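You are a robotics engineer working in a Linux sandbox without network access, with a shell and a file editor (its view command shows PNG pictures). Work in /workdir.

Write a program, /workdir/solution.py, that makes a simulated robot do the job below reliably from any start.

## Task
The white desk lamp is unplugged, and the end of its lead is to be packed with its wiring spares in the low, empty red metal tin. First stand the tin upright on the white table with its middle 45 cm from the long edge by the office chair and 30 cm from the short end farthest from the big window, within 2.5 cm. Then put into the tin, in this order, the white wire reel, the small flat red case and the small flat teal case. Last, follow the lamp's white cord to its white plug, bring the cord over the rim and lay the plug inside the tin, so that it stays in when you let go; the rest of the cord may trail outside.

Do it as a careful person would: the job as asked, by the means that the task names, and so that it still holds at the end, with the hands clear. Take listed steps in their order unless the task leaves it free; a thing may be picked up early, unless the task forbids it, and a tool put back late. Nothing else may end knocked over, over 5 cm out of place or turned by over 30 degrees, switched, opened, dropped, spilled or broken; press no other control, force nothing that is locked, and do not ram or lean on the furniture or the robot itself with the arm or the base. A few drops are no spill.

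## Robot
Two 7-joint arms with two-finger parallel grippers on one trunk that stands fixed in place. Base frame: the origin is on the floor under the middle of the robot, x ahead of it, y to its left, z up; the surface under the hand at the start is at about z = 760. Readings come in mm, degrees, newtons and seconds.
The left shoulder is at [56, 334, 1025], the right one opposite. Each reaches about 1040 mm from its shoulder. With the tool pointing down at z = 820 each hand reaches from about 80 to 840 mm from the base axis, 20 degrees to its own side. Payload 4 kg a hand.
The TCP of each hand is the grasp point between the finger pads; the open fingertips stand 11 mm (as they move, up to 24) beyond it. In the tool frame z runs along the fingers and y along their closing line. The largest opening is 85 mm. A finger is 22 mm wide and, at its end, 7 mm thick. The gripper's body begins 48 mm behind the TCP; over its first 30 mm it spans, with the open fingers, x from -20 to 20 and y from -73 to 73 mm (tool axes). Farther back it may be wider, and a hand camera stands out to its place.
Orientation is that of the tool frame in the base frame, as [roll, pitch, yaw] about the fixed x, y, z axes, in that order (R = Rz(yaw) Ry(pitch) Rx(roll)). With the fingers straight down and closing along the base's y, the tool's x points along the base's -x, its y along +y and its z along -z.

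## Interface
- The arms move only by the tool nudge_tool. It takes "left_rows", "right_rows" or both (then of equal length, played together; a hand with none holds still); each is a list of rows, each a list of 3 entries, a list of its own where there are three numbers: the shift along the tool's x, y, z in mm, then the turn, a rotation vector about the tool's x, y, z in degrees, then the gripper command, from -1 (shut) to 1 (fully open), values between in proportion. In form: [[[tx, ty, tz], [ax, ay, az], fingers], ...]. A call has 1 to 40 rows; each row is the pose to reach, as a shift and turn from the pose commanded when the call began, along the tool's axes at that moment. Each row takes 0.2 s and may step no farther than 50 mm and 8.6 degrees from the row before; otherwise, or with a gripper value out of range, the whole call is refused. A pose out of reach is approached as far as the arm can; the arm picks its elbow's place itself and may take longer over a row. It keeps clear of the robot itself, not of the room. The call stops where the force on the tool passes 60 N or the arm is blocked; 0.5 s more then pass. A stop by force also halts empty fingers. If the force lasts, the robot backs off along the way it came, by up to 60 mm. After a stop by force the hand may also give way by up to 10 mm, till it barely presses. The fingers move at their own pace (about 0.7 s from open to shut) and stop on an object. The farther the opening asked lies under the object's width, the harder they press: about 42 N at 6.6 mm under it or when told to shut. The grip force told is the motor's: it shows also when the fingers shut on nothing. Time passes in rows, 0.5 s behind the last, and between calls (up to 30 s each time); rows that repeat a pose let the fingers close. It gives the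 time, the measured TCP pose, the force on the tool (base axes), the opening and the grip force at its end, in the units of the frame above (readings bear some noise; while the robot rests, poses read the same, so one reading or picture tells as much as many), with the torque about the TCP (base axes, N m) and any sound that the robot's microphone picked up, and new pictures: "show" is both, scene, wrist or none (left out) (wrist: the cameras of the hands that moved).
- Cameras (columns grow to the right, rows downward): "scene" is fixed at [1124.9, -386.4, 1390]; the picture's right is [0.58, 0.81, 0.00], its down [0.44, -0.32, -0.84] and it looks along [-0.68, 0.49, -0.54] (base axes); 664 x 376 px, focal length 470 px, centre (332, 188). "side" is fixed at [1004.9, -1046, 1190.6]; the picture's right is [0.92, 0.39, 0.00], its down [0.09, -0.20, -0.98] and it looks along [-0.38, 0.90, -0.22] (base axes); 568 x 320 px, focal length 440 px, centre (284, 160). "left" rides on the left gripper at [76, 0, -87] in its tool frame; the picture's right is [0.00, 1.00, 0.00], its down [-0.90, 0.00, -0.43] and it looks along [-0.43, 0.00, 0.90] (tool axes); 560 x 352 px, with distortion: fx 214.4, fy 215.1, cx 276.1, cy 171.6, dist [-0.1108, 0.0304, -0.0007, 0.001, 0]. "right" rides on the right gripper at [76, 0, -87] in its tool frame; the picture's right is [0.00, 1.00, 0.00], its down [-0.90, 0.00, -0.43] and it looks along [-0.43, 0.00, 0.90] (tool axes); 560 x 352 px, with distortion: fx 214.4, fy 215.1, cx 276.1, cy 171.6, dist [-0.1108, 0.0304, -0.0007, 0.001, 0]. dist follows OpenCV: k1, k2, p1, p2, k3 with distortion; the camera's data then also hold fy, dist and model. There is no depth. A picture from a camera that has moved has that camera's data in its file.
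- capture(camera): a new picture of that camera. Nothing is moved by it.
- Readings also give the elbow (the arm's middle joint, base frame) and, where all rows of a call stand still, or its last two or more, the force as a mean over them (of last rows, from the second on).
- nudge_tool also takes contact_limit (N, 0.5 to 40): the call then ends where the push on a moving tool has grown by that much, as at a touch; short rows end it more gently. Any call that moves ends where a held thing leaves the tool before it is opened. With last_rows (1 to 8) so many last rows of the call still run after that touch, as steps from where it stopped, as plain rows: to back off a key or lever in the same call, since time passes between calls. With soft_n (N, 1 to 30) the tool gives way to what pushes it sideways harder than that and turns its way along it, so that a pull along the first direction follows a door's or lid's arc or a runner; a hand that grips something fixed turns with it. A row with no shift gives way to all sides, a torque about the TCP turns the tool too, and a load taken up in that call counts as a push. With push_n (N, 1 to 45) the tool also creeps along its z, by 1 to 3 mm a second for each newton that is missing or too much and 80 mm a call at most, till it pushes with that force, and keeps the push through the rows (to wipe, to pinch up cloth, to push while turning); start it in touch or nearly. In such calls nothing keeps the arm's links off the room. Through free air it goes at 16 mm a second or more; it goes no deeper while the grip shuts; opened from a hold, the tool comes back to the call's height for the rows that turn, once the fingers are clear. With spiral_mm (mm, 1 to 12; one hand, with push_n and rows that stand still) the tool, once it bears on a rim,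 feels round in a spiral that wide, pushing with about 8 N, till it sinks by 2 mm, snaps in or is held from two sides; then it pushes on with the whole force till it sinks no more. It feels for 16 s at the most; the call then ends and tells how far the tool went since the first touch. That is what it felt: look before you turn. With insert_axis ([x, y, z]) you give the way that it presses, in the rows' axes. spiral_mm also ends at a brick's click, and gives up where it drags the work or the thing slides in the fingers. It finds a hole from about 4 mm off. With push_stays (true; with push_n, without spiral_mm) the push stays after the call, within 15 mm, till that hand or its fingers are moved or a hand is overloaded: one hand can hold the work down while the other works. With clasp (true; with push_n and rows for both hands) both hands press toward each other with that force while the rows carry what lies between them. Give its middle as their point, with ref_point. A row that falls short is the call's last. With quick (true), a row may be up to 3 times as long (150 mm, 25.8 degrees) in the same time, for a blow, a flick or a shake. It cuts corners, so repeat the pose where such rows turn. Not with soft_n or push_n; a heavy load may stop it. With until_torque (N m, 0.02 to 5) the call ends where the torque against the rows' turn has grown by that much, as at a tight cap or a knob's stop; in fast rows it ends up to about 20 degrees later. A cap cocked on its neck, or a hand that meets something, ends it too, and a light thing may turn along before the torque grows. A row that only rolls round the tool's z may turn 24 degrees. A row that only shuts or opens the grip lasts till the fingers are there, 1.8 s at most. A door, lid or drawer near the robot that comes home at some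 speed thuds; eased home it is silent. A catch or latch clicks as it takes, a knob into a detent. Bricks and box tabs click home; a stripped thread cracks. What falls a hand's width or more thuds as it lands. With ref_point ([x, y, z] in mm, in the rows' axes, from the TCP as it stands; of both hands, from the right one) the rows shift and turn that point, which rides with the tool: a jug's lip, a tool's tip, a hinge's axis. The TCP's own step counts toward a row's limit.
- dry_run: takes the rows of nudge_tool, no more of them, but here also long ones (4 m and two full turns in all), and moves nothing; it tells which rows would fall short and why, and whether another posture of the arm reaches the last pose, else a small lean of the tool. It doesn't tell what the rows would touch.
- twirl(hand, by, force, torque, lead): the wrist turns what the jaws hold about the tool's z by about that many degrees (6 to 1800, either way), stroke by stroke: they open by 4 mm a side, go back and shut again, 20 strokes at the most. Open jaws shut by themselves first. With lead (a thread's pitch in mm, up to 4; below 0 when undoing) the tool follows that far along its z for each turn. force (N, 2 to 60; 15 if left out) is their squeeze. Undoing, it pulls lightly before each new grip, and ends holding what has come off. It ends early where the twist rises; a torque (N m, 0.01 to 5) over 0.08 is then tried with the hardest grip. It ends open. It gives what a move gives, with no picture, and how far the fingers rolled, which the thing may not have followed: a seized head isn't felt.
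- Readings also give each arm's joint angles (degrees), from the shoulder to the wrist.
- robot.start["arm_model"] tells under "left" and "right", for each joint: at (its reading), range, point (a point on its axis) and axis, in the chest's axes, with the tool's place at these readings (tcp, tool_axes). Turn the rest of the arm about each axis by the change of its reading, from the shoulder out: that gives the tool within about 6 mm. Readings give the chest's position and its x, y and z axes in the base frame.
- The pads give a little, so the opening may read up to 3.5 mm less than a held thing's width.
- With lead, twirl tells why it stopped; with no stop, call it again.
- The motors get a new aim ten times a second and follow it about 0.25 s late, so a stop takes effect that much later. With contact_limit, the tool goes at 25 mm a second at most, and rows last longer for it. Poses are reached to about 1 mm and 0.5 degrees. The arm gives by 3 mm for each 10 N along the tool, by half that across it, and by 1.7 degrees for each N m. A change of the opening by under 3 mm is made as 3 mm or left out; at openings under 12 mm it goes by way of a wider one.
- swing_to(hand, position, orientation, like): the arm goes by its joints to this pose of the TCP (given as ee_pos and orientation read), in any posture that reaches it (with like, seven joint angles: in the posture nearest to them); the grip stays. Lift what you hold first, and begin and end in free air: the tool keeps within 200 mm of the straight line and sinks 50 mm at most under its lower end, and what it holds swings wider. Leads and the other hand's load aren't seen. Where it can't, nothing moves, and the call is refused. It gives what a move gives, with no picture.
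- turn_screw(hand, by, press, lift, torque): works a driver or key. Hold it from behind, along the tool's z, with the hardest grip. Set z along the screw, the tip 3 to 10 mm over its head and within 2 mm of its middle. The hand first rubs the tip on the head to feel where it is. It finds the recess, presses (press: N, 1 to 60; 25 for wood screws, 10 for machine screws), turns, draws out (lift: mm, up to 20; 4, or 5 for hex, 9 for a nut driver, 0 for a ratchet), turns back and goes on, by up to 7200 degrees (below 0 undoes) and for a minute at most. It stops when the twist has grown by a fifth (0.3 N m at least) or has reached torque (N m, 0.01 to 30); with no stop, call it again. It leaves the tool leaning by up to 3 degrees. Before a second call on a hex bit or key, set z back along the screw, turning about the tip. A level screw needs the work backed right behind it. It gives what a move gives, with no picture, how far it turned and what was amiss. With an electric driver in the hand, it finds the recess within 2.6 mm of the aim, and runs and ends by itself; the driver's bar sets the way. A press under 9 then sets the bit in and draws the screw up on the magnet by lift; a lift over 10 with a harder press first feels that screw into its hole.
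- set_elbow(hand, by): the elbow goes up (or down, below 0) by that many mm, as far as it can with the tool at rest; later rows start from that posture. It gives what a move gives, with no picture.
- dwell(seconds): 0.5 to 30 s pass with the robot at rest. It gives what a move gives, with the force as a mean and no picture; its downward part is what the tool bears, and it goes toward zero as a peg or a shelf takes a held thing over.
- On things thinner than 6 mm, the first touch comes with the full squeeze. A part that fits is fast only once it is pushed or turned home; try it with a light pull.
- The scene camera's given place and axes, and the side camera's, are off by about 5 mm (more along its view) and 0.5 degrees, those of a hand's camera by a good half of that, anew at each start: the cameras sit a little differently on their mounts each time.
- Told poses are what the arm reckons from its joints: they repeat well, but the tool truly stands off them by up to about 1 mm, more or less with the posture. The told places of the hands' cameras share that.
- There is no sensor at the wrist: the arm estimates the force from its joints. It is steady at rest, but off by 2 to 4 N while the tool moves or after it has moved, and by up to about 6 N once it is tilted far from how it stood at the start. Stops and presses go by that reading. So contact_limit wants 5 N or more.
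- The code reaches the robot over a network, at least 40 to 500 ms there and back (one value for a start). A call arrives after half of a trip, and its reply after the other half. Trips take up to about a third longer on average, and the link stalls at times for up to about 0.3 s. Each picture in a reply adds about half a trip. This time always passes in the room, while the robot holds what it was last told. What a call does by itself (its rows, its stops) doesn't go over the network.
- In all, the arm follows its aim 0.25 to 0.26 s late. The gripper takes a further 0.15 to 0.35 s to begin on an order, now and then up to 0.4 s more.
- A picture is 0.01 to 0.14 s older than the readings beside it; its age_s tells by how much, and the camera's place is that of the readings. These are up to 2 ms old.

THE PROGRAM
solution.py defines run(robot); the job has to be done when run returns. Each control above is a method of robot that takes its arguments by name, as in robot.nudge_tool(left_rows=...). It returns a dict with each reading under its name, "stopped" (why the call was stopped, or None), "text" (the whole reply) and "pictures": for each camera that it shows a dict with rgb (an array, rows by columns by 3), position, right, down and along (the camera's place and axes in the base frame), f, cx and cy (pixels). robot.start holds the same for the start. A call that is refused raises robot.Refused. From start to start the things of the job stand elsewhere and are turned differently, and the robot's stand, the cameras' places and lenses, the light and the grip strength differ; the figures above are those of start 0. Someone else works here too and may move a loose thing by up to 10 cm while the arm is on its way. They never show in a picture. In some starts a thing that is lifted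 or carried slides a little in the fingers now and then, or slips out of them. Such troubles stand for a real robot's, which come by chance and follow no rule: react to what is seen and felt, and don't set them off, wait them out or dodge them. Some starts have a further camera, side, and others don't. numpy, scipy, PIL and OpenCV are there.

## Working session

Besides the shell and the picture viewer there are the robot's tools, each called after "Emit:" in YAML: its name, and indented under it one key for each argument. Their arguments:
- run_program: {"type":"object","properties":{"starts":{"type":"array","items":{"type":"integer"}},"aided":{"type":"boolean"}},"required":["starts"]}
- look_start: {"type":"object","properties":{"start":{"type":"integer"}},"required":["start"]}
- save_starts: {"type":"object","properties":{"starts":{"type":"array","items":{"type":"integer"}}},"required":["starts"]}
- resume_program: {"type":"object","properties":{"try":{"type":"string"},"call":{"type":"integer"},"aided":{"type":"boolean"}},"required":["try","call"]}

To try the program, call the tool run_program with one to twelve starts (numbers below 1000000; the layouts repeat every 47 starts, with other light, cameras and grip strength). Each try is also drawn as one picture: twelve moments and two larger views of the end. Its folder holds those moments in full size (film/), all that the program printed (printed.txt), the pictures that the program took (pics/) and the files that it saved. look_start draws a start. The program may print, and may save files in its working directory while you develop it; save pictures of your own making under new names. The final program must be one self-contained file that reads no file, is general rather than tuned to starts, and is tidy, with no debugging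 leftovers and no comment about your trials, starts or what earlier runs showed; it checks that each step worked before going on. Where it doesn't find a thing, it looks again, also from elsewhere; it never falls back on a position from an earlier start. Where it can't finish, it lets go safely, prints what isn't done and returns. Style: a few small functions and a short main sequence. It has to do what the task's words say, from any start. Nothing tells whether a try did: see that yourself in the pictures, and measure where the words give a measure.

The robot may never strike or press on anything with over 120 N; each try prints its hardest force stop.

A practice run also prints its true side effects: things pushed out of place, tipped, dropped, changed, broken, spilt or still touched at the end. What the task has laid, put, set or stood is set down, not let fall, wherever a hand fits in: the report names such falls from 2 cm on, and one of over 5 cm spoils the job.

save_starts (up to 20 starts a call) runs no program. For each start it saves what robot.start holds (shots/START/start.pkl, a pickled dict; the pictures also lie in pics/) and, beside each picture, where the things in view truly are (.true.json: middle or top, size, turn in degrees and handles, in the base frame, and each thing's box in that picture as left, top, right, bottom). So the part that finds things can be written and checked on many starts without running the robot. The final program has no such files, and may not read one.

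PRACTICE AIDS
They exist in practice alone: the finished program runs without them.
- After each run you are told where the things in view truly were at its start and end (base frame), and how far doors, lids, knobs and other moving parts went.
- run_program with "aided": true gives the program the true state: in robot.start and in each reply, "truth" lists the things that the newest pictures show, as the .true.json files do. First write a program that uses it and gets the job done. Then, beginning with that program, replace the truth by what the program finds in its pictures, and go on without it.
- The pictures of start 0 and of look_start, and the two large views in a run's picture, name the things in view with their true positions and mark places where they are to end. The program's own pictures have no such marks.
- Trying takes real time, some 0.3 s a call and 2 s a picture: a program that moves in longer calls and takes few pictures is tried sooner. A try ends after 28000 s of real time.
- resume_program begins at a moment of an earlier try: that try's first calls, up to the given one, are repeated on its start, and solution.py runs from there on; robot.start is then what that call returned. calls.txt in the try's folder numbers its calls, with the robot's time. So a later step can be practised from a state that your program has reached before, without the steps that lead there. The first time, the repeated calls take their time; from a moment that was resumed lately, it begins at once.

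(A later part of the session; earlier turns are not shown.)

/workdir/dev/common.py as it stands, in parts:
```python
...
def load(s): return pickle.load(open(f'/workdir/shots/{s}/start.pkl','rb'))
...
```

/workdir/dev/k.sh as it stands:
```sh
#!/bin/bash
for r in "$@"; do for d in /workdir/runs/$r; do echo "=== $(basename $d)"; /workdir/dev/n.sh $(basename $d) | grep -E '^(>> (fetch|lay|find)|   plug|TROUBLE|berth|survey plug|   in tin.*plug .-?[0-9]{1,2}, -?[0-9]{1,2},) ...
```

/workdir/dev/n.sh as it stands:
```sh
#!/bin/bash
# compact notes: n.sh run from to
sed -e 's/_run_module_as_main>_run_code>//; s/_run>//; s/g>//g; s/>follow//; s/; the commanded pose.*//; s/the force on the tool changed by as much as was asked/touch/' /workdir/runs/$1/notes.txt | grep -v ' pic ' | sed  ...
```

```bash
cd /workdir; dev/k.sh '007_*'; dev/n.sh 007_start0 | tail -75
```

```text
=== 007_start0
survey plug [396.1 491.2  31. ] 138.0
   plug [395.6 492.4  30.3] boot 130.1 pitch -19.0 roll -0.0 up 0.9 score 175.4 err [1.2 0.  1.3] -0.9 tilt 21
>> fetch_plug
TROUBLE the teal case left the fingers
>> lay_plug
TROUBLE the left arm was stopped: stopped in row 5 (left hand): the arm was blocked (forearm on something outside)
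>> lay_plug
TROUBLE the left arm was stopped: stopped in row 3 (left hand): the arm was blocked (forearm on something outside)
>> lay_plug
TROUBLE the left arm was stopped: stopped in row 3 (left hand): the arm was blocked (forearm on something outside)
>> lay_plug
TROUBLE the left arm was stopped: stopped in row 3 (left hand): the arm was blocked (forearm on something outside)
=== 007_start19
survey plug [292.9 351.8  30.2] 217.5
   plug [291.4 351.6  32.2] boot 77.1 pitch -1.2 roll -0.1 up 1.0 score 188.5 err [ 2.1 -0.8  1.7] -0.9 tilt 4
>> fetch_plug
TROUBLE the plug left the fingers
>> find_plug
   plug [246.6 372.7  31.8] boot 68.8 pitch 2.7 roll 0.2 up 1.0 score 195.4 err [ 3.  -0.9  1.3] 0.8 tilt 7
   plug [246.9 372.1  32.5] boot 68.1 pitch 0.8 roll 0.1 up 1.0 score 194.8 err [ 2.5 -1.6  2. ] 0.1 tilt 7
>> fetch_plug
>> fetch_near red case
TROUBLE the red case isn't as it was last seen
>> fetch_near red case
>> fetch_near teal case
>> lay_plug
   plug [113.7 521.2  31.7] boot 19.5 pitch -6.6 roll -0.0 up 1.0 score 216.8 err [ 1.4 -0.7  1.3] -0.5 tilt 10
berth yaw 0.0 dip 25.0 lean 0.0 strain 21.5
   in tin: reel [14, -2, 14] t0 red case [13, -1, 31] t0 teal case [16, 0, 45] t0 plug [-19, -3, 52] t8 tin-goal [-3.1  0.5] tilt 0
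=== 007_start2
survey plug [190.5 882.2  31.5] 228.1
TROUBLE the tin isn't as it was last seen
   plug [179.5 854.3  47. ] boot 124.0 pitch -78.3 roll -0.1 up -0.2 score 157.7 err [-17.1  -5.6  27.9] -61.5 tilt 2
>> fetch_plug
TROUBLE the plug isn't as it was last seen
   plug [200.5 882.5  30.6] boot 6.7 pitch -1.6 roll -0.2 up 1.0 score 135.5 err [15.7 -9.6  0.1] 1.8 tilt 2
>> fetch_plug
TROUBLE the fingers met something at the plug
   plug [158.9 782.   19.4] boot -103.9 pitch 77.2 roll 3.2 up 0.2 score 161.1 err [-116.2  -75.7   -3.6] -78.5 tilt 2
>> fetch_plug
TROUBLE the fingers met something at the plug
=== 007_start3
survey plug [197.5 898.5  26.5] 195.5
>> lay_plug
   plug [193.7 899.2  23.3] boot -129.9 pitch 43.0 roll 7.4 up 0.7 score 228.2 err [ 1.8 -0.2 -1.5] 2.1 tilt 43
>> fetch_plug
   plug [182.4 651.7  20.7] boot -87.2 pitch 39.8 roll 2.4 up -0.8 score 161.6 err [10.4  9.1 12. ] -176.2 tilt 45
berth yaw -96.7 dip 39.5 lean 8.0 strain 26.9
   in tin: reel [13, 1, 14] t0 red case [13, -1, 31] t0 teal case [15, -2, 45] t0 plug [-24, 1, 60] t109 tin-goal [13.5  4.8] tilt 0
   in tin: reel [11, 4, 14] t0 red case [14, 1, 31] t0 teal case [15, 3, 45] t0 plug [-23, -4, 58] t101 tin-goal [-10.5  -2.2] tilt 0
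70 pack>travel>move l t 123.6 [750.0, 147.7, 867.8] [179.8, -11.4, -23.3] F [0.3, -0.4, 0.8] w 49.9 41.4 [28, 60, 40, 50, -40, 69, 27]  
   fit tin 1 118 [749.8 147.3] err [0.8 0.3] -0.0
72 work>pack>move l t 124.6 [748.4, 147.0, 853.2] [180.0, -10.7, -23.3] F [-1.2, 0.0, 0.1] w 49.9 41.1 [28, 61, 40, 51, -40, 68, 27]  
73 work>pack>feel l t 127.6 [752.6, 146.0, 809.4] [-179.7, -11.0, -23.4] F [-1.5, -0.2, 3.8] w 49.9 42.0 [28, 64, 38, 52, -40, 63, 28]  
short 2.2
74 work>pack>move l t 128.4 [752.8, 145.9, 809.4] [-179.7, -10.9, -23.4] F [-1.7, 0.0, 3.2] w 49.9 41.5 [28, 64, 38, 52, -40, 64, 28]  
75 work>pack>let_go>grip l t 129.7 [752.7, 146.1, 808.2] [-179.7, -10.9, -23.3] F [-0.4, -0.7, -0.5] w 54.4 0.0 [28, 64, 38, 52, -40, 63, 28]  
76 pack>let_go>move l t 131.5 [743.5, 150.0, 862.6] [-179.7, -10.9, -23.4] F [0.4, -0.5, -0.9] w 54.4 0.1 [29, 59, 40, 53, -40, 68, 28]  
>> check_tin
77 check_tin>look_at>travel>move l t 133.1 [701.2, 160.4, 901.1] [-179.8, -35.5, -14.9] F [-0.3, -0.2, 0.2] w 85.2 0.1 [35, 39, 32, 96, -60, 22, 51]  
   fit tin 1 118 [750.7 147.8] err [0.7 0.8] -0.0
   in tin: reel [14, 0, 14] t0 red case [13, 0, 31] t0 teal case [-55, -393, 7] t0 plug [-50, 209, 21] t54 tin-goal [1.2 1.3] tilt 0
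shows red case 100.0 59.4
>> pack teal case
>> plan_move teal case
   plan ('left', 72, 1.0, [316.0, 459.0, 38.0])
79 pack>take>travel>move l t 136.5 [520.2, -194.1, 850.7] [180.0, -11.3, 12.7] F [0.2, -0.5, -0.5] w 85.2 0.1 [70, 68, 60, 45, -45, 78, -46]  
   fit teal case 1 88 [ 544.3 -191.4] err [0.3 0.6] 0.1
81 work>pack>take>grip l t 138.4 [520.0, -194.3, 850.6] [179.8, -11.1, 12.6] F [-0.8, 0.0, 0.3] w 72.5 0.0 [70, 68, 59, 46, -45, 78, -46]  
82 pack>take>move l t 139.4 [525.4, -195.8, 826.7] [-179.8, -10.7, 12.1] F [-0.1, -2.0, -1.1] w 72.5 0.1 [69, 70, 58, 44, -45, 77, -46]  
83 pack>take>feel l t 141.9 [534.0, -193.6, 784.4] [179.8, -11.1, 12.2] F [0.0, -1.2, 0.4] w 72.5 0.0 [69, 72, 57, 46, -46, 72, -45]  
   fit teal case 1 88 [ 544.2 -191.2] err [0.2 0.8] 0.2
85 work>pack>take>grip l t 144.3 [534.0, -193.6, 784.9] [179.8, -11.1, 12.2] F [-0.1, -1.3, 0.2] w 49.9 41.3 [69, 72, 57, 46, -46, 72, -45]  
86 pack>take>move l t 145.7 [533.8, -193.7, 815.4] [179.8, -11.1, 12.2] F [-1.3, 0.2, -0.6] w 49.9 41.0 [68, 70, 57, 45, -45, 75, -46]  
87 pack>travel>move l t 147.7 [641.5, -22.4, 857.5] [179.6, -11.1, -5.5] F [-0.4, -0.5, -0.3] w 23.2 1.4 [54, 60, 53, 61, -45, 67, -3] stopped in row 7 (left hand): the held thing left the tool
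TROUBLE the teal case left the fingers
>> pack teal case
>> plan_move teal case
88 where>search>look_at>travel>move l t 151.9 [428.7, 109.0, 1072.6] [-180.0, -43.5, -31.0] F [-1.9, -0.6, 1.2] w 85.2 0.1 [160, 14, 145, 127, -41, 26, 44]  
   fit teal case 1 76 [615.4 -76.1] err [0.4 1.9] 0.4
   plan ('left', 72, 1.0, [316.0, 459.0, 38.0])
90 pack>take>travel>move l t 156.7 [591.5, -79.1, 849.3] [179.9, -11.1, 4.3] F [-0.5, -0.5, -0.5] w 85.2 0.0 [62, 61, 54, 61, -42, 67, -21]  
   fit teal case 1 88 [615.6 -77.1] err [0.6 0.9] -0.3
92 work>pack>take>grip l t 159.2 [591.3, -78.5, 849.1] [179.9, -11.1, 4.3] F [-1.6, -1.5, -0.4] w 72.5 0.0 [62, 61, 54, 61, -42, 67, -21]  
93 pack>take>move l t 160.0 [596.8, -78.5, 826.6] [-179.8, -10.7, 3.7] F [-1.1, -1.5, 0.4] w 72.5 0.0 [61, 63, 53, 60, -43, 66, -21]  
94 pack>take>feel l t 162.4 [605.1, -77.7, 785.0] [179.9, -11.1, 3.8] F [-0.6, 0.2, -0.6] w 72.5 0.1 [61, 66, 52, 61, -46, 62, -19]  
   fit teal case 1 86 [615.4 -77.2] err [0.4 0.8] 0.2
96 work>pack>take>grip l t 164.7 [605.1, -77.2, 785.4] [179.9, -11.1, 3.8] F [-0.6, 0.5, -0.3] w 49.9 41.7 [61, 66, 52, 61, -46, 62, -19]  
97 pack>take>move l t 166.1 [604.7, -76.9, 815.8] [179.9, -11.2, 3.8] F [-0.2, -1.1, -1.1] w 49.9 41.4 [61, 64, 53, 60, -44, 65, -20]  
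98 pack>travel>move l t 168.7 [751.1, 147.2, 866.7] [-179.9, -11.0, -23.5] F [-0.3, -0.5, 0.0] w 49.9 42.0 [29, 61, 43, 49, -42, 71, 28]  
   fit tin 1 118 [751.4 147.7] err [1.4 0.7] -0.0
100 work>pack>move l t 169.7 [749.3, 147.3, 853.3] [179.9, -10.9, -23.4] F [-0.7, -1.0, -0.5] w 49.9 41.9 [29, 61, 43, 51, -43, 69, 29]  
101 work>pack>feel l t 172.1 [758.3, 146.1, 826.9] [-179.9, -11.4, -22.9] F [-1.7, 0.2, 5.7] w 49.9 41.7 [28, 64, 42, 50, -43, 66, 28]  
short 5.9
102 work>pack>move l t 173.0 [758.0, 146.1, 826.8] [-179.9, -11.4, -22.9] F [-0.5, -0.3, 3.8] w 49.9 41.6 [28, 64, 42, 50, -43, 66, 28]  
103 work>pack>let_go>grip l t 174.8 [758.0, 146.2, 827.0] [-179.9, -11.4, -22.9] F [-0.2, -0.4, -0.2] w 55.6 0.0 [28, 64, 42, 50, -43, 66, 28]  
104 pack>let_go>move l t 176.6 [747.0, 150.1, 877.1] [-179.8, -11.0, -22.9] F [-0.1, -0.2, -0.3] w 55.6 0.0 [29, 59, 42, 50, -41, 71, 27]  
>> check_tin
105 check_tin>look_at>travel>move l t 178.4 [704.3, 161.2, 901.6] [-180.0, -35.6, -15.2] F [-0.2, -1.0, 1.3] w 85.2 0.0 [36, 40, 34, 96, -63, 24, 54]  
   fit tin 1 116 [753.2 149. ] err [0.2 1. ] -0.0
   in tin: reel [14, -2, 14] t0 red case [13, -1, 31] t0 teal case [15, 0, 45] t0 plug [-52, 207, 21] t54 tin-goal [4.2 2.3] tilt 0
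shows teal case 100.0 56.2
>> lay_plug
107 fresh_pluinspect_plulook_at>travel>move l t 180.6 [750.3, 342.2, 889.7] [179.4, -37.4, 1.1] F [-0.8, -1.8, 1.4] w 85.2 0.1 [19, 43, 34, 93, -70, 23, 59]  
109 fresh_pluinspect_plulook_at>travel>move l t 184.3 [723.2, 326.3, 833.2] [-179.1, -65.7, 31.7] F [2.2, -0.1, -0.2] w 85.2 0.1 [60, 82, 71, 106, -157, 11, 74]  
111 fresh_pluinspect_plulook_at>travel>move l t 186.9 [709.0, 359.7, 826.0] [177.8, -72.6, 8.3] F [-0.4, 1.3, -0.1] w 85.2 0.1 [51, 117, 94, 123, -175, 70, 63] stopped in row 5 (left hand): the arm was blocked (fore
TROUBLE the left arm was stopped: stopped in row 5 (left hand): the arm was blocked (forearm on something outside)
>> lay_plug
112 fresh_pluinspect_plulook_at>travel>move l t 188.8 [732.0, 365.1, 891.7] [180.0, -37.5, 2.8] F [-0.7, -0.9, -1.0] w 85.2 0.0 [37, 86, 108, 98, -115, 87, 56]  
114 fresh_pluinspect_plulook_at>travel>move l t 191.6 [721.1, 326.0, 830.3] [-179.9, -65.4, 32.2] F [1.4, -0.2, -2.2] w 85.2 0.1 [64, 108, 99, 107, -116, 39, 12]  
116 fresh_pluinspect_plulook_at>travel>move l t 193.3 [715.5, 334.5, 828.0] [177.5, -67.4, 26.4] F [1.4, 0.0, 0.2] w 85.2 0.1 [61, 117, 104, 114, -137, 50, 26] stopped in row 3 (left hand): the arm was blocked (fore
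TROUBLE the left arm was stopped: stopped in row 3 (left hand): the arm was blocked (forearm on something outside)
117 work>recover>move l t 194.7 [669.0, 315.0, 847.6] [178.0, -67.3, 25.9] F [1.4, 0.2, 0.0] w 85.2 0.0 [69, 110, 99, 122, -136, 48, 34]  
>> lay_plug
118 fresh_pluinspect_plulook_at>travel>move l t 196.8 [731.0, 363.8, 890.2] [-179.9, -37.2, 2.4] F [0.0, 1.0, -0.1] w 85.2 0.0 [37, 85, 107, 98, -114, 86, 56]  
120 fresh_pluinspect_plulook_at>travel>move l t 199.5 [720.8, 325.5, 832.2] [179.9, -65.6, 32.6] F [0.4, -1.0, 0.2] w 85.2 0.0 [64, 107, 98, 107, -115, 38, 12]  
122 fresh_pluinspect_plulook_at>travel>move l t 202.1 [714.9, 337.0, 828.6] [176.6, -68.1, 26.7] F [2.0, -1.7, 0.0] w 85.2 0.2 [62, 114, 100, 115, -141, 48, 32] stopped in row 3 (left hand): the arm was blocked (for
TROUBLE the left arm was stopped: stopped in row 3 (left hand): the arm was blocked (forearm on something outside)
123 work>recover>move l t 203.5 [667.1, 316.8, 848.4] [176.7, -68.1, 26.7] F [0.8, -0.9, -0.4] w 85.2 0.2 [69, 110, 98, 123, -139, 48, 36]  
>> lay_plug
124 fresh_pluinspect_plulook_at>travel>move l t 205.4 [731.2, 364.3, 892.3] [179.8, -37.4, 2.4] F [-0.3, 0.0, -0.3] w 85.2 0.0 [37, 85, 107, 98, -114, 86, 57]  
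126 fresh_pluinspect_plulook_at>travel>move l t 208.2 [720.4, 325.7, 832.4] [-179.7, -65.7, 32.5] F [1.2, 0.7, -0.3] w 85.2 0.1 [64, 106, 98, 106, -114, 37, 12]  
128 fresh_pluinspect_plulook_at>travel>move l t 209.9 [714.8, 334.0, 829.3] [177.3, -67.9, 24.9] F [1.2, -0.3, 0.3] w 85.2 0.0 [61, 117, 103, 116, -141, 51, 30] stopped in row 3 (left hand): the arm was blocked (for
TROUBLE the left arm was stopped: stopped in row 3 (left hand): the arm was blocked (forearm on something outside)
129 work>travel>move l t 213.0 [430.5, 259.9, 1078.3] [-179.8, -15.2, 0.3] F [0.1, 1.3, 0.3] w 85.2 0.1 [73, 52, 129, 105, -52, 99, 52]  
```

View /workdir/runs/007_start0/film.png

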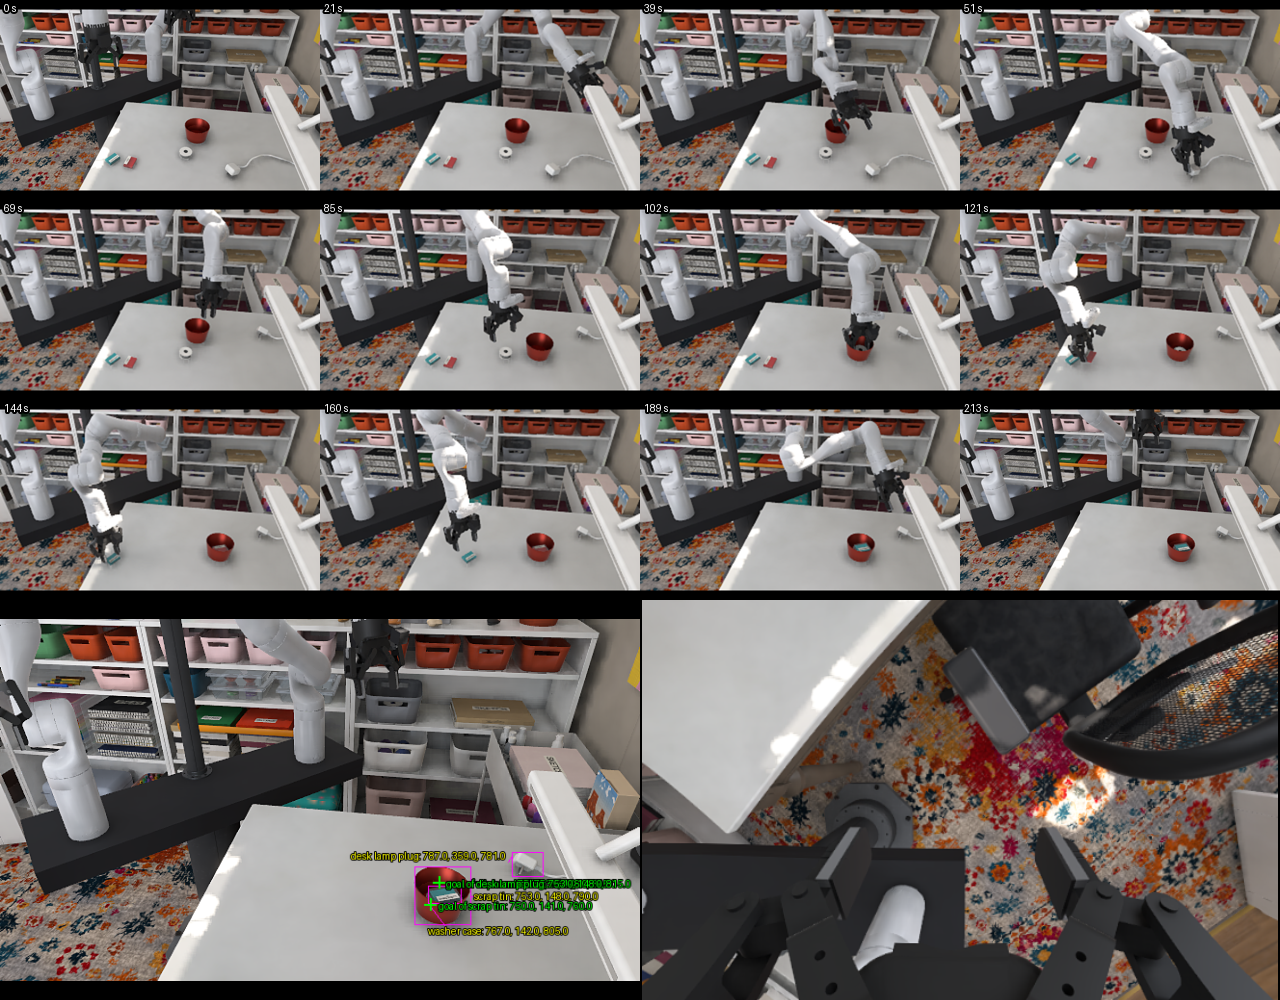

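```bash
cd /workdir; dev/n.sh 007_start2 | tail -70 | cut -c1-200; cd dev; python - <<'E'
import pickle
for n,w,o in pickle.load(open('/workdir/runs/007_start2/log.pkl','rb')): print(n,w[-50:], end=' | ')
E
```

```text
   plan ('left', 70, 1.0, [312.0, 454.0, 4.0])
27 pack>take>travel>move l t 56.0 [455.5, 72.9, 852.2] [-179.7, -11.4, -30.1] F [-0.4, -1.9, 0.3] w 85.3 0.0 [51, 30, 25, 111, -23, 32, 18]  
   fit reel 1 122 [471.8  63.6] err [ 2.8 -2.4] 0.0
29 work>pack>take>grip l t 57.6 [455.8, 72.6, 851.9] [-179.7, -11.3, -30.1] F [-0.3, -1.6, 0.7] w 70.6 0.0 [51, 30, 25, 110, -23, 32, 18]  
30 pack>take>move l t 58.4 [457.8, 71.5, 830.2] [179.7, -10.8, -29.9] F [-2.4, -2.4, -1.2] w 70.6 0.0 [49, 33, 22, 111, -25, 30, 20]  
31 pack>take>feel l t 60.8 [466.1, 66.8, 788.8] [179.7, -10.9, -30.0] F [-3.3, -0.4, 0.8] w 70.6 0.1 [45, 38, 18, 110, -28, 24, 22]  
   fit reel 1 112 [471.3  64.1] err [ 2.3 -1.9] 0.0
33 work>pack>take>grip l t 63.4 [466.7, 66.6, 789.9] [-179.9, -10.9, -30.4] F [-1.3, 0.0, 1.1] w 47.9 39.2 [47, 38, 20, 110, -29, 24, 24]  
34 pack>take>move l t 64.8 [466.0, 66.8, 819.2] [-180.0, -11.0, -30.4] F [-2.4, -1.8, -1.9] w 47.9 39.9 [49, 35, 22, 110, -26, 29, 22]  
35 pack>travel>move l t 68.1 [750.5, 71.7, 869.2] [179.9, -10.9, -28.4] F [-4.5, -2.5, -1.4] w 47.9 39.6 [26, 62, 24, 39, -24, 72, 18]  
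   fit tin 1 122 [748.6  71.8] err [ 2.6 -1.2] -0.0
37 work>pack>move l t 69.2 [751.4, 70.6, 859.6] [179.9, -11.3, -29.0] F [-0.9, 0.9, 1.3] w 47.9 39.4 [27, 62, 23, 40, -25, 69, 18]  
38 work>pack>feel l t 73.2 [755.1, 68.4, 801.2] [-179.8, -11.1, -29.0] F [-1.3, -1.5, 0.4] w 47.9 39.8 [27, 66, 22, 42, -25, 64, 19] stopped in row 16 (left hand): touch
short 10.2
39 work>pack>move l t 74.1 [754.7, 68.3, 801.9] [-179.8, -11.1, -29.0] F [-2.3, -2.5, -0.7] w 47.9 39.3 [27, 66, 22, 42, -25, 64, 19]  
40 work>pack>let_go>grip l t 75.5 [754.8, 68.2, 802.2] [-179.9, -11.1, -29.0] F [-2.2, -2.5, -0.6] w 53.3 0.0 [27, 66, 22, 42, -25, 64, 19]  
41 pack>let_go>move l t 77.3 [745.7, 73.5, 856.4] [-179.8, -11.1, -29.0] F [-1.8, -1.5, -0.5] w 53.3 0.0 [27, 61, 22, 43, -23, 68, 19]  
>> check_tin
42 check_tin>look_at>travel>move l t 79.4 [702.1, 89.4, 902.6] [-179.9, -35.2, -20.6] F [-1.2, -1.5, -1.2] w 62.3 0.2 [36, 40, 26, 91, -48, 22, 40]  
   fit tin 1 10 [747.6  72.4] err [ 47.6 -17.6] -0.0
   fit tin 3 38 [675.3  51.6] err [-24.7 -38.4] -0.0
   in tin: reel [-4, -1, 108] t28 red case [-217, -279, 7] t0 teal case [130, -289, 7] t0 plug [60, 451, 21] t2 tin-goal [-49.1  19.1] tilt 28
TROUBLE the tin isn't as it was last seen
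>> stand_tin
44 stand_tin>look_at>travel>move l t 81.4 [668.0, 101.4, 907.4] [179.9, -45.6, -21.1] F [-1.7, -1.2, 0.8] w 62.3 0.0 [6, 36, -20, 108, -48, -13, 55]  
bare [24.6] 1.3
46 fresh_pluinspect_plulook_at>travel>move l t 84.7 [919.0, 446.2, 920.2] [-179.8, -37.2, 7.1] F [-1.5, -1.3, -1.2] w 62.3 0.1 [3, 64, 39, 40, -45, 48, 18]  
48 fresh_pluinspect_plulook_at>travel>move l t 87.8 [871.8, 391.2, 829.0] [179.2, -65.5, 37.6] F [-1.1, -0.3, -0.7] w 62.6 0.1 [41, 89, 78, 73, -67, 14, -20]  
50 fresh_pluinspect_plulook_at>travel>move l t 89.6 [860.9, 398.8, 821.3] [179.9, -74.1, 27.0] F [-1.9, -1.7, 2.6] w 62.6 0.0 [29, 74, 40, 85, -44, -30, -13]  
   plug [179.5 854.3  47. ] boot 124.0 pitch -78.3 roll -0.1 up -0.2 score 157.7 err [-17.1  -5.6  27.9] -61.5 tilt 2
>> fetch_plug
>> plan_move plug
   plan ('left', 60, 7.1, [172.0, 642.0, 47.0])
52 fetch_plutake>travel>move l t 93.6 [902.9, 396.5, 855.9] [-179.4, -52.7, 44.1] F [-2.3, -1.5, -0.6] w 63.4 0.1 [30, 86, 88, 48, -56, 46, -39]  
confirm_plug 0.8 [-4.  -2.1  0. ]
TROUBLE the plug isn't as it was last seen
>> stand_tin
54 stand_tin>look_at>travel>move l t 96.9 [668.4, 100.2, 907.9] [-179.8, -45.5, -20.7] F [-1.1, 0.1, -1.1] w 63.7 0.2 [17, 34, -6, 108, -21, -8, 22]  
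bare [21.3] 1.8
56 fresh_pluinspect_plulook_at>travel>move l t 100.3 [899.3, 434.4, 905.3] [179.7, -37.4, 7.0] F [-1.9, 0.2, -0.1] w 63.7 0.0 [-3, 58, 13, 50, -18, 36, 10]  
58 fresh_pluinspect_plulook_at>travel>move l t 103.0 [922.2, 414.3, 823.5] [179.8, -65.4, 37.7] F [-2.6, 0.9, 2.3] w 64.1 0.1 [32, 89, 75, 58, -39, 17, -46]  
60 fresh_pluinspect_plulook_at>travel>move l t 104.9 [910.0, 423.7, 820.5] [-179.7, -74.7, 27.6] F [-4.5, -1.3, 16.0] w 64.1 0.1 [32, 86, 62, 73, -36, -14, -38]  
   plug [200.5 882.5  30.6] boot 6.7 pitch -1.6 roll -0.2 up 1.0 score 135.5 err [15.7 -9.6  0.1] 1.8 tilt 2
>> fetch_plug
>> plan_move plug
   plan ('left', 64, 5.9, [181.0, 645.0, 31.0])
62 fetch_plutake>travel>move l t 108.2 [927.5, 404.6, 828.3] [-179.4, -52.0, 36.6] F [-1.6, -1.0, -0.6] w 64.1 0.2 [24, 79, 59, 48, -27, 30, -42]  
confirm_plug 1.0 [-3.7  3.6  0. ]
64 stand_tin>fetch_plutake>grip l t 109.4 [927.6, 404.7, 828.5] [-179.4, -52.0, 36.5] F [-2.2, -0.3, -0.7] w 64.1 0.1 [24, 79, 59, 48, -27, 30, -42]  
65 stand_tin>fetch_plutake>move l t 110.2 [943.9, 414.2, 830.7] [179.6, -53.0, 37.2] F [-3.0, -2.3, -1.4] w 64.1 0.1 [21, 80, 60, 43, -27, 31, -43]  
66 stand_tin>fetch_plutake>feel l t 112.0 [956.4, 423.3, 824.1] [179.7, -53.0, 37.1] F [-0.8, -1.1, 2.2] w 64.4 0.1 [18, 82, 60, 37, -26, 34, -45] stopped in row 6 (left hand): touch
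TROUBLE the fingers met something at the plug
67 work>recover>move l t 113.6 [921.1, 396.4, 856.5] [179.6, -53.0, 37.2] F [-1.0, -0.4, -1.8] w 64.4 0.0 [26, 76, 59, 51, -26, 29, -42]  
>> stand_tin
68 stand_tin>look_at>travel>move l t 116.5 [667.7, 102.4, 907.3] [-179.6, -45.9, -21.2] F [-2.2, -2.1, -0.4] w 64.4 0.2 [21, 34, 0, 108, 3, -9, -3]  
bare [26.2] 2.8
70 fresh_pluinspect_plulook_at>travel>move l t 119.9 [927.7, 439.2, 918.3] [179.9, -37.0, 6.7] F [-2.9, 0.0, 0.4] w 64.8 0.0 [-8, 64, -3, 35, 3, 44, 0]  
72 fresh_pluinspect_plulook_at>travel>move l t 122.9 [856.8, 374.7, 828.5] [179.8, -65.4, 35.9] F [-1.0, -0.8, 0.5] w 64.8 0.0 [41, 81, 65, 77, -15, 5, -62]  
74 fresh_pluinspect_plulook_at>travel>move l t 124.4 [846.3, 383.8, 820.1] [-179.2, -73.7, 24.8] F [0.2, -0.7, -0.3] w 65.2 0.0 [42, 88, 67, 89, -14, -20, -66]  
   plug [158.9 782.   19.4] boot -103.9 pitch 77.2 roll 3.2 up 0.2 score 161.1 err [-116.2  -75.7   -3.6] -78.5 tilt 2
>> fetch_plug
>> plan_move plug
   plan ('left', 56, 1.0, [166.0, 639.0, 19.0])
76 fetch_plutake>travel>move l t 128.6 [855.7, 377.4, 853.6] [179.8, -29.2, 43.0] F [-2.1, -3.2, 0.3] w 65.2 0.1 [12, 66, 26, 40, -3, 56, -47]  
confirm_plug 1.0 [-4.8  1.6  0. ]
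78 stand_tin>fetch_plutake>grip l t 130.7 [855.3, 377.2, 853.1] [179.8, -29.2, 43.0] F [-3.4, -1.7, 1.8] w 56.5 0.1 [12, 66, 26, 40, -3, 56, -47]  
79 stand_tin>fetch_plutake>move l t 131.5 [864.7, 383.0, 840.8] [179.3, -29.0, 43.3] F [-3.9, -1.8, 6.3] w 57.2 2.4 [11, 68, 26, 37, -4, 56, -47]  
80 stand_tin>fetch_plutake>feel l t 132.8 [868.9, 382.1, 839.0] [178.6, -29.3, 43.2] F [-1.3, -1.6, -0.7] w 56.5 0.0 [10, 68, 26, 37, -4, 55, -46] stopped in row 3 (left hand): touch
TROUBLE the fingers met something at the plug
81 work>travel>move l t 136.9 [429.5, 259.3, 1080.4] [-180.0, -14.7, -0.1] F [-2.0, -1.8, 0.1] w 56.5 0.0 [34, -2, 20, 104, 4, 64, -15]  
0 _run_module_as_main>_run_code | 4 survey>search>look_at>look | 6 survey>cord_views>look_at>look | 8 survey>cord_views>look_at>look | 10 survey>cord_views>look_at>look | 12 work>g>stand_tin>look_at>look | 14 work>g>stand_tin>take>look | 18 work>g>stand_tin>take>look | 26 work>g>stand_tin>g>check_tin>look_at>look | 28 work>g>pack>take>look | 32 work>g>pack>take>look | 36 work>g>pack>look | 43 g>pack>g>check_tin>look_at>look | 45 work>g>stand_tin>look_at>look | 47 k>g>stand_tin>fresh_plug>inspect_plug>look_at>look | 49 k>g>stand_tin>fresh_plug>inspect_plug>look_at>look | 51 k>g>stand_tin>fresh_plug>inspect_plug>look_at>look | 53 work>g>stand_tin>g>fetch_plug>take>look | 55 work>g>stand_tin>look_at>look | 57 k>g>stand_tin>fresh_plug>inspect_plug>look_at>look | 59 k>g>stand_tin>fresh_plug>inspect_plug>look_at>look | 61 k>g>stand_tin>fresh_plug>inspect_plug>look_at>look | 63 work>g>stand_tin>g>fetch_plug>take>look | 69 work>g>stand_tin>look_at>look | 71 k>g>stand_tin>fresh_plug>inspect_plug>look_at>look | 73 k>g>stand_tin>fresh_plug>inspect_plug>look_at>look | 75 k>g>stand_tin>fresh_plug>inspect_plug>look_at>look | 77 work>g>stand_tin>g>fetch_plug>take>look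 | 
```

View /workdir/runs/007_start2/film.png

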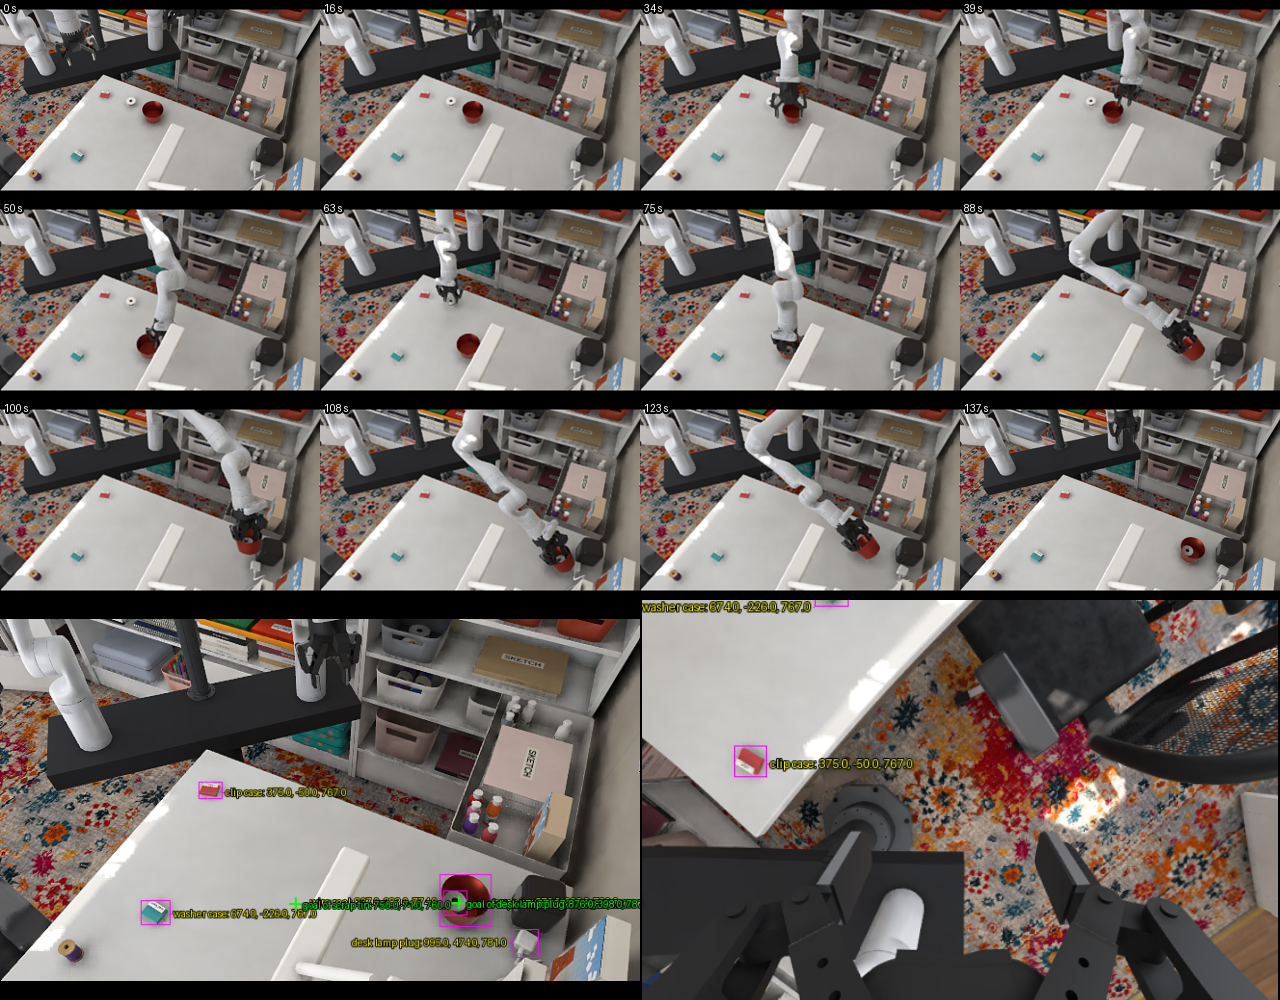

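View /workdir/runs/007_start3/film.png

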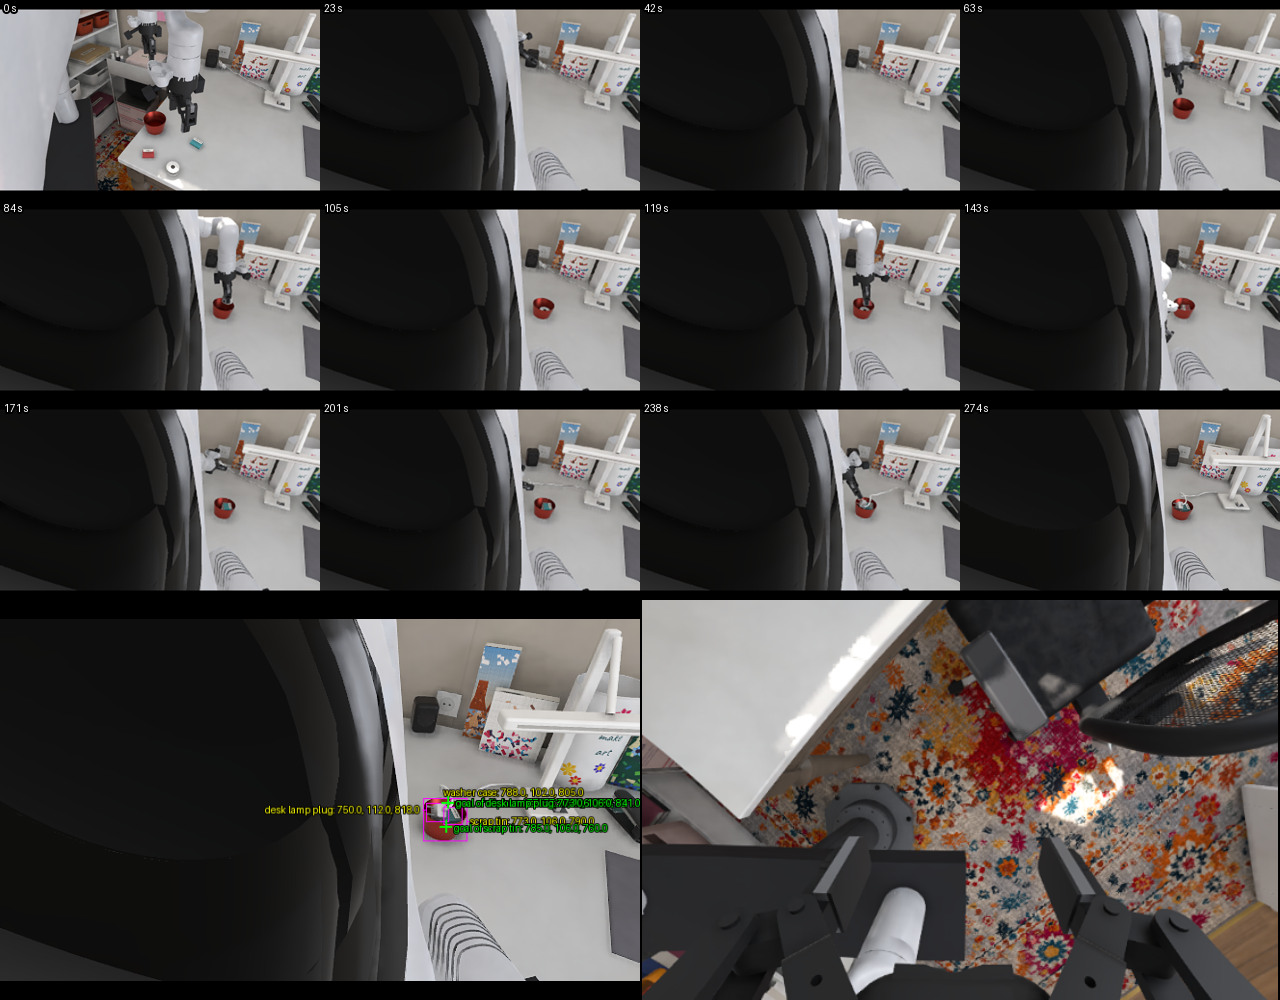

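```bash
cd /workdir; dev/n.sh 007_start3 | tail -82 | cut -c1-200
```

```text
   fit tin 1 111 [788.4 111. ] err [2.4 0. ] -0.0
71 work>pack>move l t 148.1 [784.9, 110.9, 853.8] [-179.9, -13.0, -25.3] F [-0.9, -4.6, -0.6] w 49.9 37.3 [12, 65, -17, 35, 14, 68, 4]  
72 work>pack>feel l t 151.1 [793.1, 108.5, 822.9] [180.0, -12.9, -25.3] F [-0.6, -2.4, 0.9] w 49.9 37.3 [12, 69, -16, 33, 14, 67, 5] stopped in row 9 (left hand): touch
short 1.4
73 work>pack>let_go>grip l t 152.7 [793.0, 108.6, 822.9] [180.0, -12.9, -25.3] F [-0.5, -2.4, 0.4] w 55.7 0.1 [12, 69, -16, 33, 14, 67, 5]  
74 pack>let_go>move l t 154.8 [782.6, 114.8, 876.4] [180.0, -12.9, -25.2] F [-0.3, -3.0, -1.3] w 55.7 0.0 [12, 64, -16, 34, 14, 71, 5]  
>> check_tin
75 check_tin>look_at>travel>move l t 156.6 [740.5, 124.9, 901.4] [179.8, -35.2, -17.1] F [1.3, -1.6, -0.2] w 85.1 0.0 [6, 43, -19, 84, 33, 21, -26]  
   fit tin 1 118 [790. 111.] err [1. 0.] -0.0
   in tin: reel [13, 1, 14] t0 red case [13, -1, 31] t0 teal case [16, 0, 45] t0 plug [41, 449, 18] t43 tin-goal [5.5 2.8] tilt 0
shows teal case 100.0 56.2
>> lay_plug
77 fresh_pluinspect_plulook_at>travel>move l t 161.3 [952.8, 485.3, 906.9] [179.8, -45.4, 9.7] F [0.2, -0.8, -2.4] w 85.1 0.0 [-16, 67, -21, 39, 29, 32, -13]  
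79 fresh_pluinspect_plulook_at>travel>move l t 166.1 [968.8, 453.9, 824.0] [179.9, -65.7, 39.8] F [2.1, -2.1, -3.3] w 85.1 0.0 [17, 84, 48, 38, 22, 26, -85]  
81 fresh_pluinspect_plulook_at>travel>move l t 168.1 [958.7, 460.0, 815.2] [179.9, -73.6, 29.8] F [1.9, 0.2, -2.7] w 85.1 0.1 [25, 93, 73, 57, 21, -1, -104]  
   plug [193.7 899.2  23.3] boot -129.9 pitch 43.0 roll 7.4 up 0.7 score 228.2 err [ 1.8 -0.2 -1.5] 2.1 tilt 43
>> plan_move plug
   plan None
>> fetch_plug
>> plan_move plug
   plan ('left', 56, 13.7, [169.0, 641.0, 23.0])
83 fetch_plutake>travel>move l t 171.2 [954.3, 456.9, 821.6] [-179.5, -65.1, 31.7] F [1.1, 0.7, -3.2] w 85.1 0.0 [19, 81, 50, 54, 31, 8, -90]  
confirm_plug 2.3 [0.4 0.9 0. ]
85 lay_plufetch_plutake>grip l t 173.6 [954.2, 457.2, 821.3] [-179.4, -65.1, 31.7] F [1.3, 0.4, -3.3] w 56.3 0.2 [19, 81, 50, 54, 31, 8, -90]  
86 lay_plufetch_plutake>move l t 174.9 [971.7, 468.2, 812.8] [179.3, -64.9, 32.1] F [0.5, -1.1, -4.2] w 56.3 0.1 [15, 82, 46, 47, 31, 10, -88]  
87 lay_plufetch_plutake>feel l t 177.8 [1004.6, 488.0, 794.3] [179.7, -64.9, 32.1] F [1.6, -1.7, -2.7] w 56.3 0.0 [7, 87, 36, 29, 34, 19, -81]  
confirm_plug 1.9 [ 0.8 -0.2  0. ]
89 lay_plufetch_plutake>grip l t 180.6 [1004.9, 487.0, 795.2] [179.5, -64.9, 32.0] F [1.1, -1.7, -2.5] w 39.2 37.7 [7, 87, 36, 30, 34, 19, -81]  
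90 lay_plufetch_plutake>move l t 183.2 [1004.6, 487.4, 824.4] [-179.9, -65.1, 31.9] F [1.9, -0.7, -2.9] w 39.2 37.9 [7, 84, 35, 31, 34, 20, -79]  
91 fetch_pluset_down>travel>move l t 185.8 [810.6, 316.0, 820.1] [-179.5, -64.7, 55.3] F [1.1, 0.5, -4.0] w 39.2 37.9 [40, 78, 46, 59, 28, 46, -105]  
92 lay_plufetch_pluset_down>feel l t 188.1 [811.8, 314.9, 794.8] [179.7, -65.5, 56.1] F [-1.0, -0.6, 2.7] w 39.2 38.0 [40, 82, 47, 57, 27, 46, -108]  
93 lay_plufetch_pluset_down>let_go>grip l t 190.3 [811.8, 314.9, 794.8] [179.8, -65.6, 56.0] F [0.2, -0.5, -2.1] w 57.9 0.4 [40, 82, 47, 57, 27, 46, -108]  
94 fetch_pluset_down>let_go>move l t 192.4 [783.1, 273.8, 814.1] [179.4, -65.1, 56.4] F [2.0, 0.9, -2.1] w 57.9 0.0 [46, 78, 47, 61, 27, 48, -108]  
95 fresh_pluinspect_plulook_at>travel>move l t 196.7 [773.2, 334.1, 882.1] [-179.6, -37.4, -0.5] F [0.0, -2.2, -2.3] w 84.8 0.0 [-11, 45, -18, 87, 45, 16, -38]  
97 fresh_pluinspect_plulook_at>travel>move l t 200.6 [777.3, 295.5, 826.5] [-180.0, -65.3, 29.9] F [2.6, -1.3, -1.5] w 84.8 0.0 [55, 80, 65, 95, 3, -5, -81]  
99 fresh_pluinspect_plulook_at>travel>move l t 203.5 [762.6, 333.3, 813.7] [179.8, -73.8, 0.4] F [2.0, -3.2, -2.5] w 84.8 0.1 [43, 92, 70, 113, 0, -68, -77]  
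   plug [182.4 651.7  20.7] boot -87.2 pitch 39.8 roll 2.4 up -0.8 score 161.6 err [10.4  9.1 12. ] -176.2 tilt 45
>> plan_move plug
   plan ('left', np.int64(60), 0.0, [281.0, 452.0, 60.0])
berth yaw -96.7 dip 39.5 lean 8.0 strain 26.9
101 lay_plutake>travel>move l t 207.9 [789.1, 275.7, 826.0] [-175.1, -60.1, 41.4] F [2.7, -1.5, -2.9] w 84.8 0.1 [51, 78, 61, 72, 2, 31, -82]  
confirm_plug 2.0 [0.1 0.1 0. ]
103 work>lay_plutake>grip l t 210.2 [788.9, 275.8, 826.0] [-175.1, -60.1, 41.4] F [2.9, -1.4, -2.8] w 60.0 0.1 [51, 78, 61, 72, 2, 31, -82]  
104 work>lay_plutake>move l t 211.4 [802.6, 291.0, 814.7] [-175.5, -59.7, 41.9] F [-0.7, 1.0, -3.0] w 60.0 0.1 [48, 79, 60, 70, 2, 30, -82]  
105 work>lay_plutake>feel l t 214.1 [828.2, 317.3, 793.6] [-175.0, -60.1, 41.4] F [0.6, -0.5, -2.0] w 60.0 0.1 [44, 82, 60, 65, 1, 30, -82]  
confirm_plug 1.7 [-0.2 -1.7  0. ]
107 work>lay_plutake>grip l t 216.5 [828.0, 317.2, 794.0] [-175.0, -60.1, 41.5] F [0.5, -0.4, -1.9] w 36.8 38.2 [44, 82, 60, 65, 1, 29, -82]  
108 work>lay_plutake>move l t 218.2 [827.7, 317.5, 824.7] [-175.1, -60.1, 41.5] F [4.1, -1.6, -6.5] w 36.8 37.7 [44, 79, 60, 66, 2, 30, -80]  
109 work>lay_plutravel>move l t 224.2 [763.1, 108.6, 886.8] [-169.4, 39.8, -108.1] F [2.6, 1.6, -3.7] w 36.8 37.8 [35, 70, 9, 30, 33, 81, 74]  
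   fit tin 1 90 [787.5 106.5] err [-1.5 -4.5] -0.0
111 work>lay_plumove l t 225.9 [759.8, 105.2, 880.4] [-169.7, 39.4, -108.7] F [2.9, 1.9, -5.1] w 36.8 38.1 [36, 70, 9, 31, 33, 80, 74]  
112 work>lay_plufeel l t 228.4 [759.1, 104.7, 850.4] [-169.5, 39.4, -108.5] F [2.6, 0.7, 0.3] w 36.8 37.7 [36, 71, 9, 33, 33, 77, 71] stopped in row 8 (left hand): touch
short 24.6
114 work>lay_plumove l t 230.0 [758.3, 105.1, 850.5] [-169.6, 39.4, -108.6] F [2.9, 0.6, -1.8] w 36.8 37.9 [36, 71, 9, 34, 33, 77, 71]  
115 work>lay_plulet_go>grip l t 231.7 [759.0, 104.6, 851.6] [-169.5, 39.4, -108.5] F [1.5, -0.4, -1.0] w 49.6 0.3 [36, 71, 9, 33, 33, 77, 72]  
116 work>lay_plulet_go>move l t 233.7 [737.8, 75.1, 893.2] [-169.6, 39.4, -108.6] F [-0.4, 0.1, -3.4] w 49.3 0.0 [39, 69, 9, 30, 32, 83, 72]  
>> check_tin
117 check_tin>look_at>travel>move l t 238.1 [740.0, 120.7, 903.3] [-179.7, -35.6, -17.6] F [-0.2, -3.9, -2.0] w 85.1 0.0 [18, 41, 2, 85, -5, 18, 5]  
   fit tin 1 115 [797.9 113.4] err [0.9 0.4] -0.0
   in tin: reel [13, 1, 14] t0 red case [13, -1, 31] t0 teal case [15, -2, 45] t0 plug [-24, 1, 60] t109 tin-goal [13.5  4.8] tilt 0
119 lay_plulook_at>travel>move l t 241.0 [702.4, 106.5, 865.7] [179.4, -60.2, 13.8] F [1.7, -2.8, -3.6] w 85.1 0.1 [70, 64, 57, 102, -37, -6, -28]  
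121 lay_plulook_at>travel>move l t 244.6 [723.1, 174.9, 867.2] [-179.5, -60.5, -46.6] F [-0.1, -4.2, -3.1] w 85.1 0.0 [8, 51, 20, 101, 67, -58, -38]  
>> stand_tin
>> plan_move tin
   plan ('left', 22, 0.0, [300.0, 450.0, 0.0])
123 stand_tin>take>travel>move l t 248.9 [791.1, 175.1, 879.9] [170.7, -14.3, -12.6] F [0.4, -3.1, -0.4] w 85.1 0.1 [22, 65, 52, 42, 120, -77, -155]  
   fit tin 1 111 [798.5 113.1] err [1.5 0.1] -0.0
125 work>stand_tin>take>grip l t 251.7 [791.1, 175.1, 880.5] [170.6, -14.6, -12.6] F [0.2, -2.9, -0.3] w 22.1 0.1 [22, 65, 52, 42, 120, -77, -154]  
126 work>stand_tin>take>move l t 252.9 [796.1, 171.4, 858.3] [170.6, -14.6, -12.6] F [-0.8, -2.5, -2.4] w 22.1 0.0 [22, 67, 52, 42, 119, -75, -154]  
127 work>stand_tin>take>feel l t 255.6 [805.0, 161.5, 819.2] [171.0, -15.1, -12.7] F [-1.6, -2.1, -1.1] w 22.1 0.1 [23, 70, 51, 41, 118, -72, -154]  
   fit tin 1 100 [798.9 107. ] err [ 1.9 -1. ] -0.0
129 work>stand_tin>take>grip l t 257.8 [805.1, 161.4, 819.6] [171.1, -15.1, -12.7] F [-2.6, -2.4, -2.0] w 6.1 35.7 [23, 70, 51, 41, 118, -72, -154]  
130 work>stand_tin>take>move l t 259.5 [805.6, 161.9, 849.8] [170.9, -15.1, -12.6] F [0.2, -2.0, -4.0] w 6.1 36.2 [22, 69, 52, 39, 119, -75, -156]  
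131 stand_tin>set_down>travel>move l t 262.3 [789.9, 156.7, 844.4] [170.5, -14.9, -12.5] F [-1.3, -2.8, -1.5] w 6.1 36.7 [25, 67, 52, 46, 118, -73, -153]  
132 work>stand_tin>set_down>feel l t 264.9 [789.0, 156.6, 819.7] [170.5, -14.9, -12.5] F [-1.3, -3.2, -0.6] w 6.1 35.8 [25, 68, 51, 47, 117, -70, -152] stopped in row 7 (left hand): touch
133 work>stand_tin>set_down>let_go>grip l t 266.8 [788.9, 156.5, 819.7] [170.5, -14.9, -12.5] F [-1.3, -3.0, -0.8] w 24.0 0.0 [25, 68, 51, 47, 117, -70, -152]  
134 stand_tin>set_down>let_go>move l t 268.9 [777.9, 168.2, 872.6] [170.5, -14.9, -12.5] F [-0.2, -3.2, -1.5] w 24.0 0.1 [25, 64, 53, 49, 119, -74, -152]  
>> check_tin
135 check_tin>look_at>travel>move l t 270.6 [736.2, 123.5, 901.1] [-179.7, -35.3, -17.7] F [0.5, -1.9, -1.7] w 85.1 0.1 [46, 50, 52, 87, 107, -38, -127]  
   fit tin 1 115 [773.9 105.8] err [ 0.9 -0.2] -0.0
   in tin: reel [11, 4, 14] t0 red case [14, 1, 31] t0 teal case [15, 3, 45] t0 plug [-23, -4, 58] t101 tin-goal [-10.5  -2.2] tilt 0
137 work>travel>move l t 274.3 [429.3, 258.9, 1079.9] [179.8, -15.4, -0.2] F [1.6, -1.2, -0.6] w 85.1 0.0 [92, 29, 116, 105, 146, -75, -151]  
```

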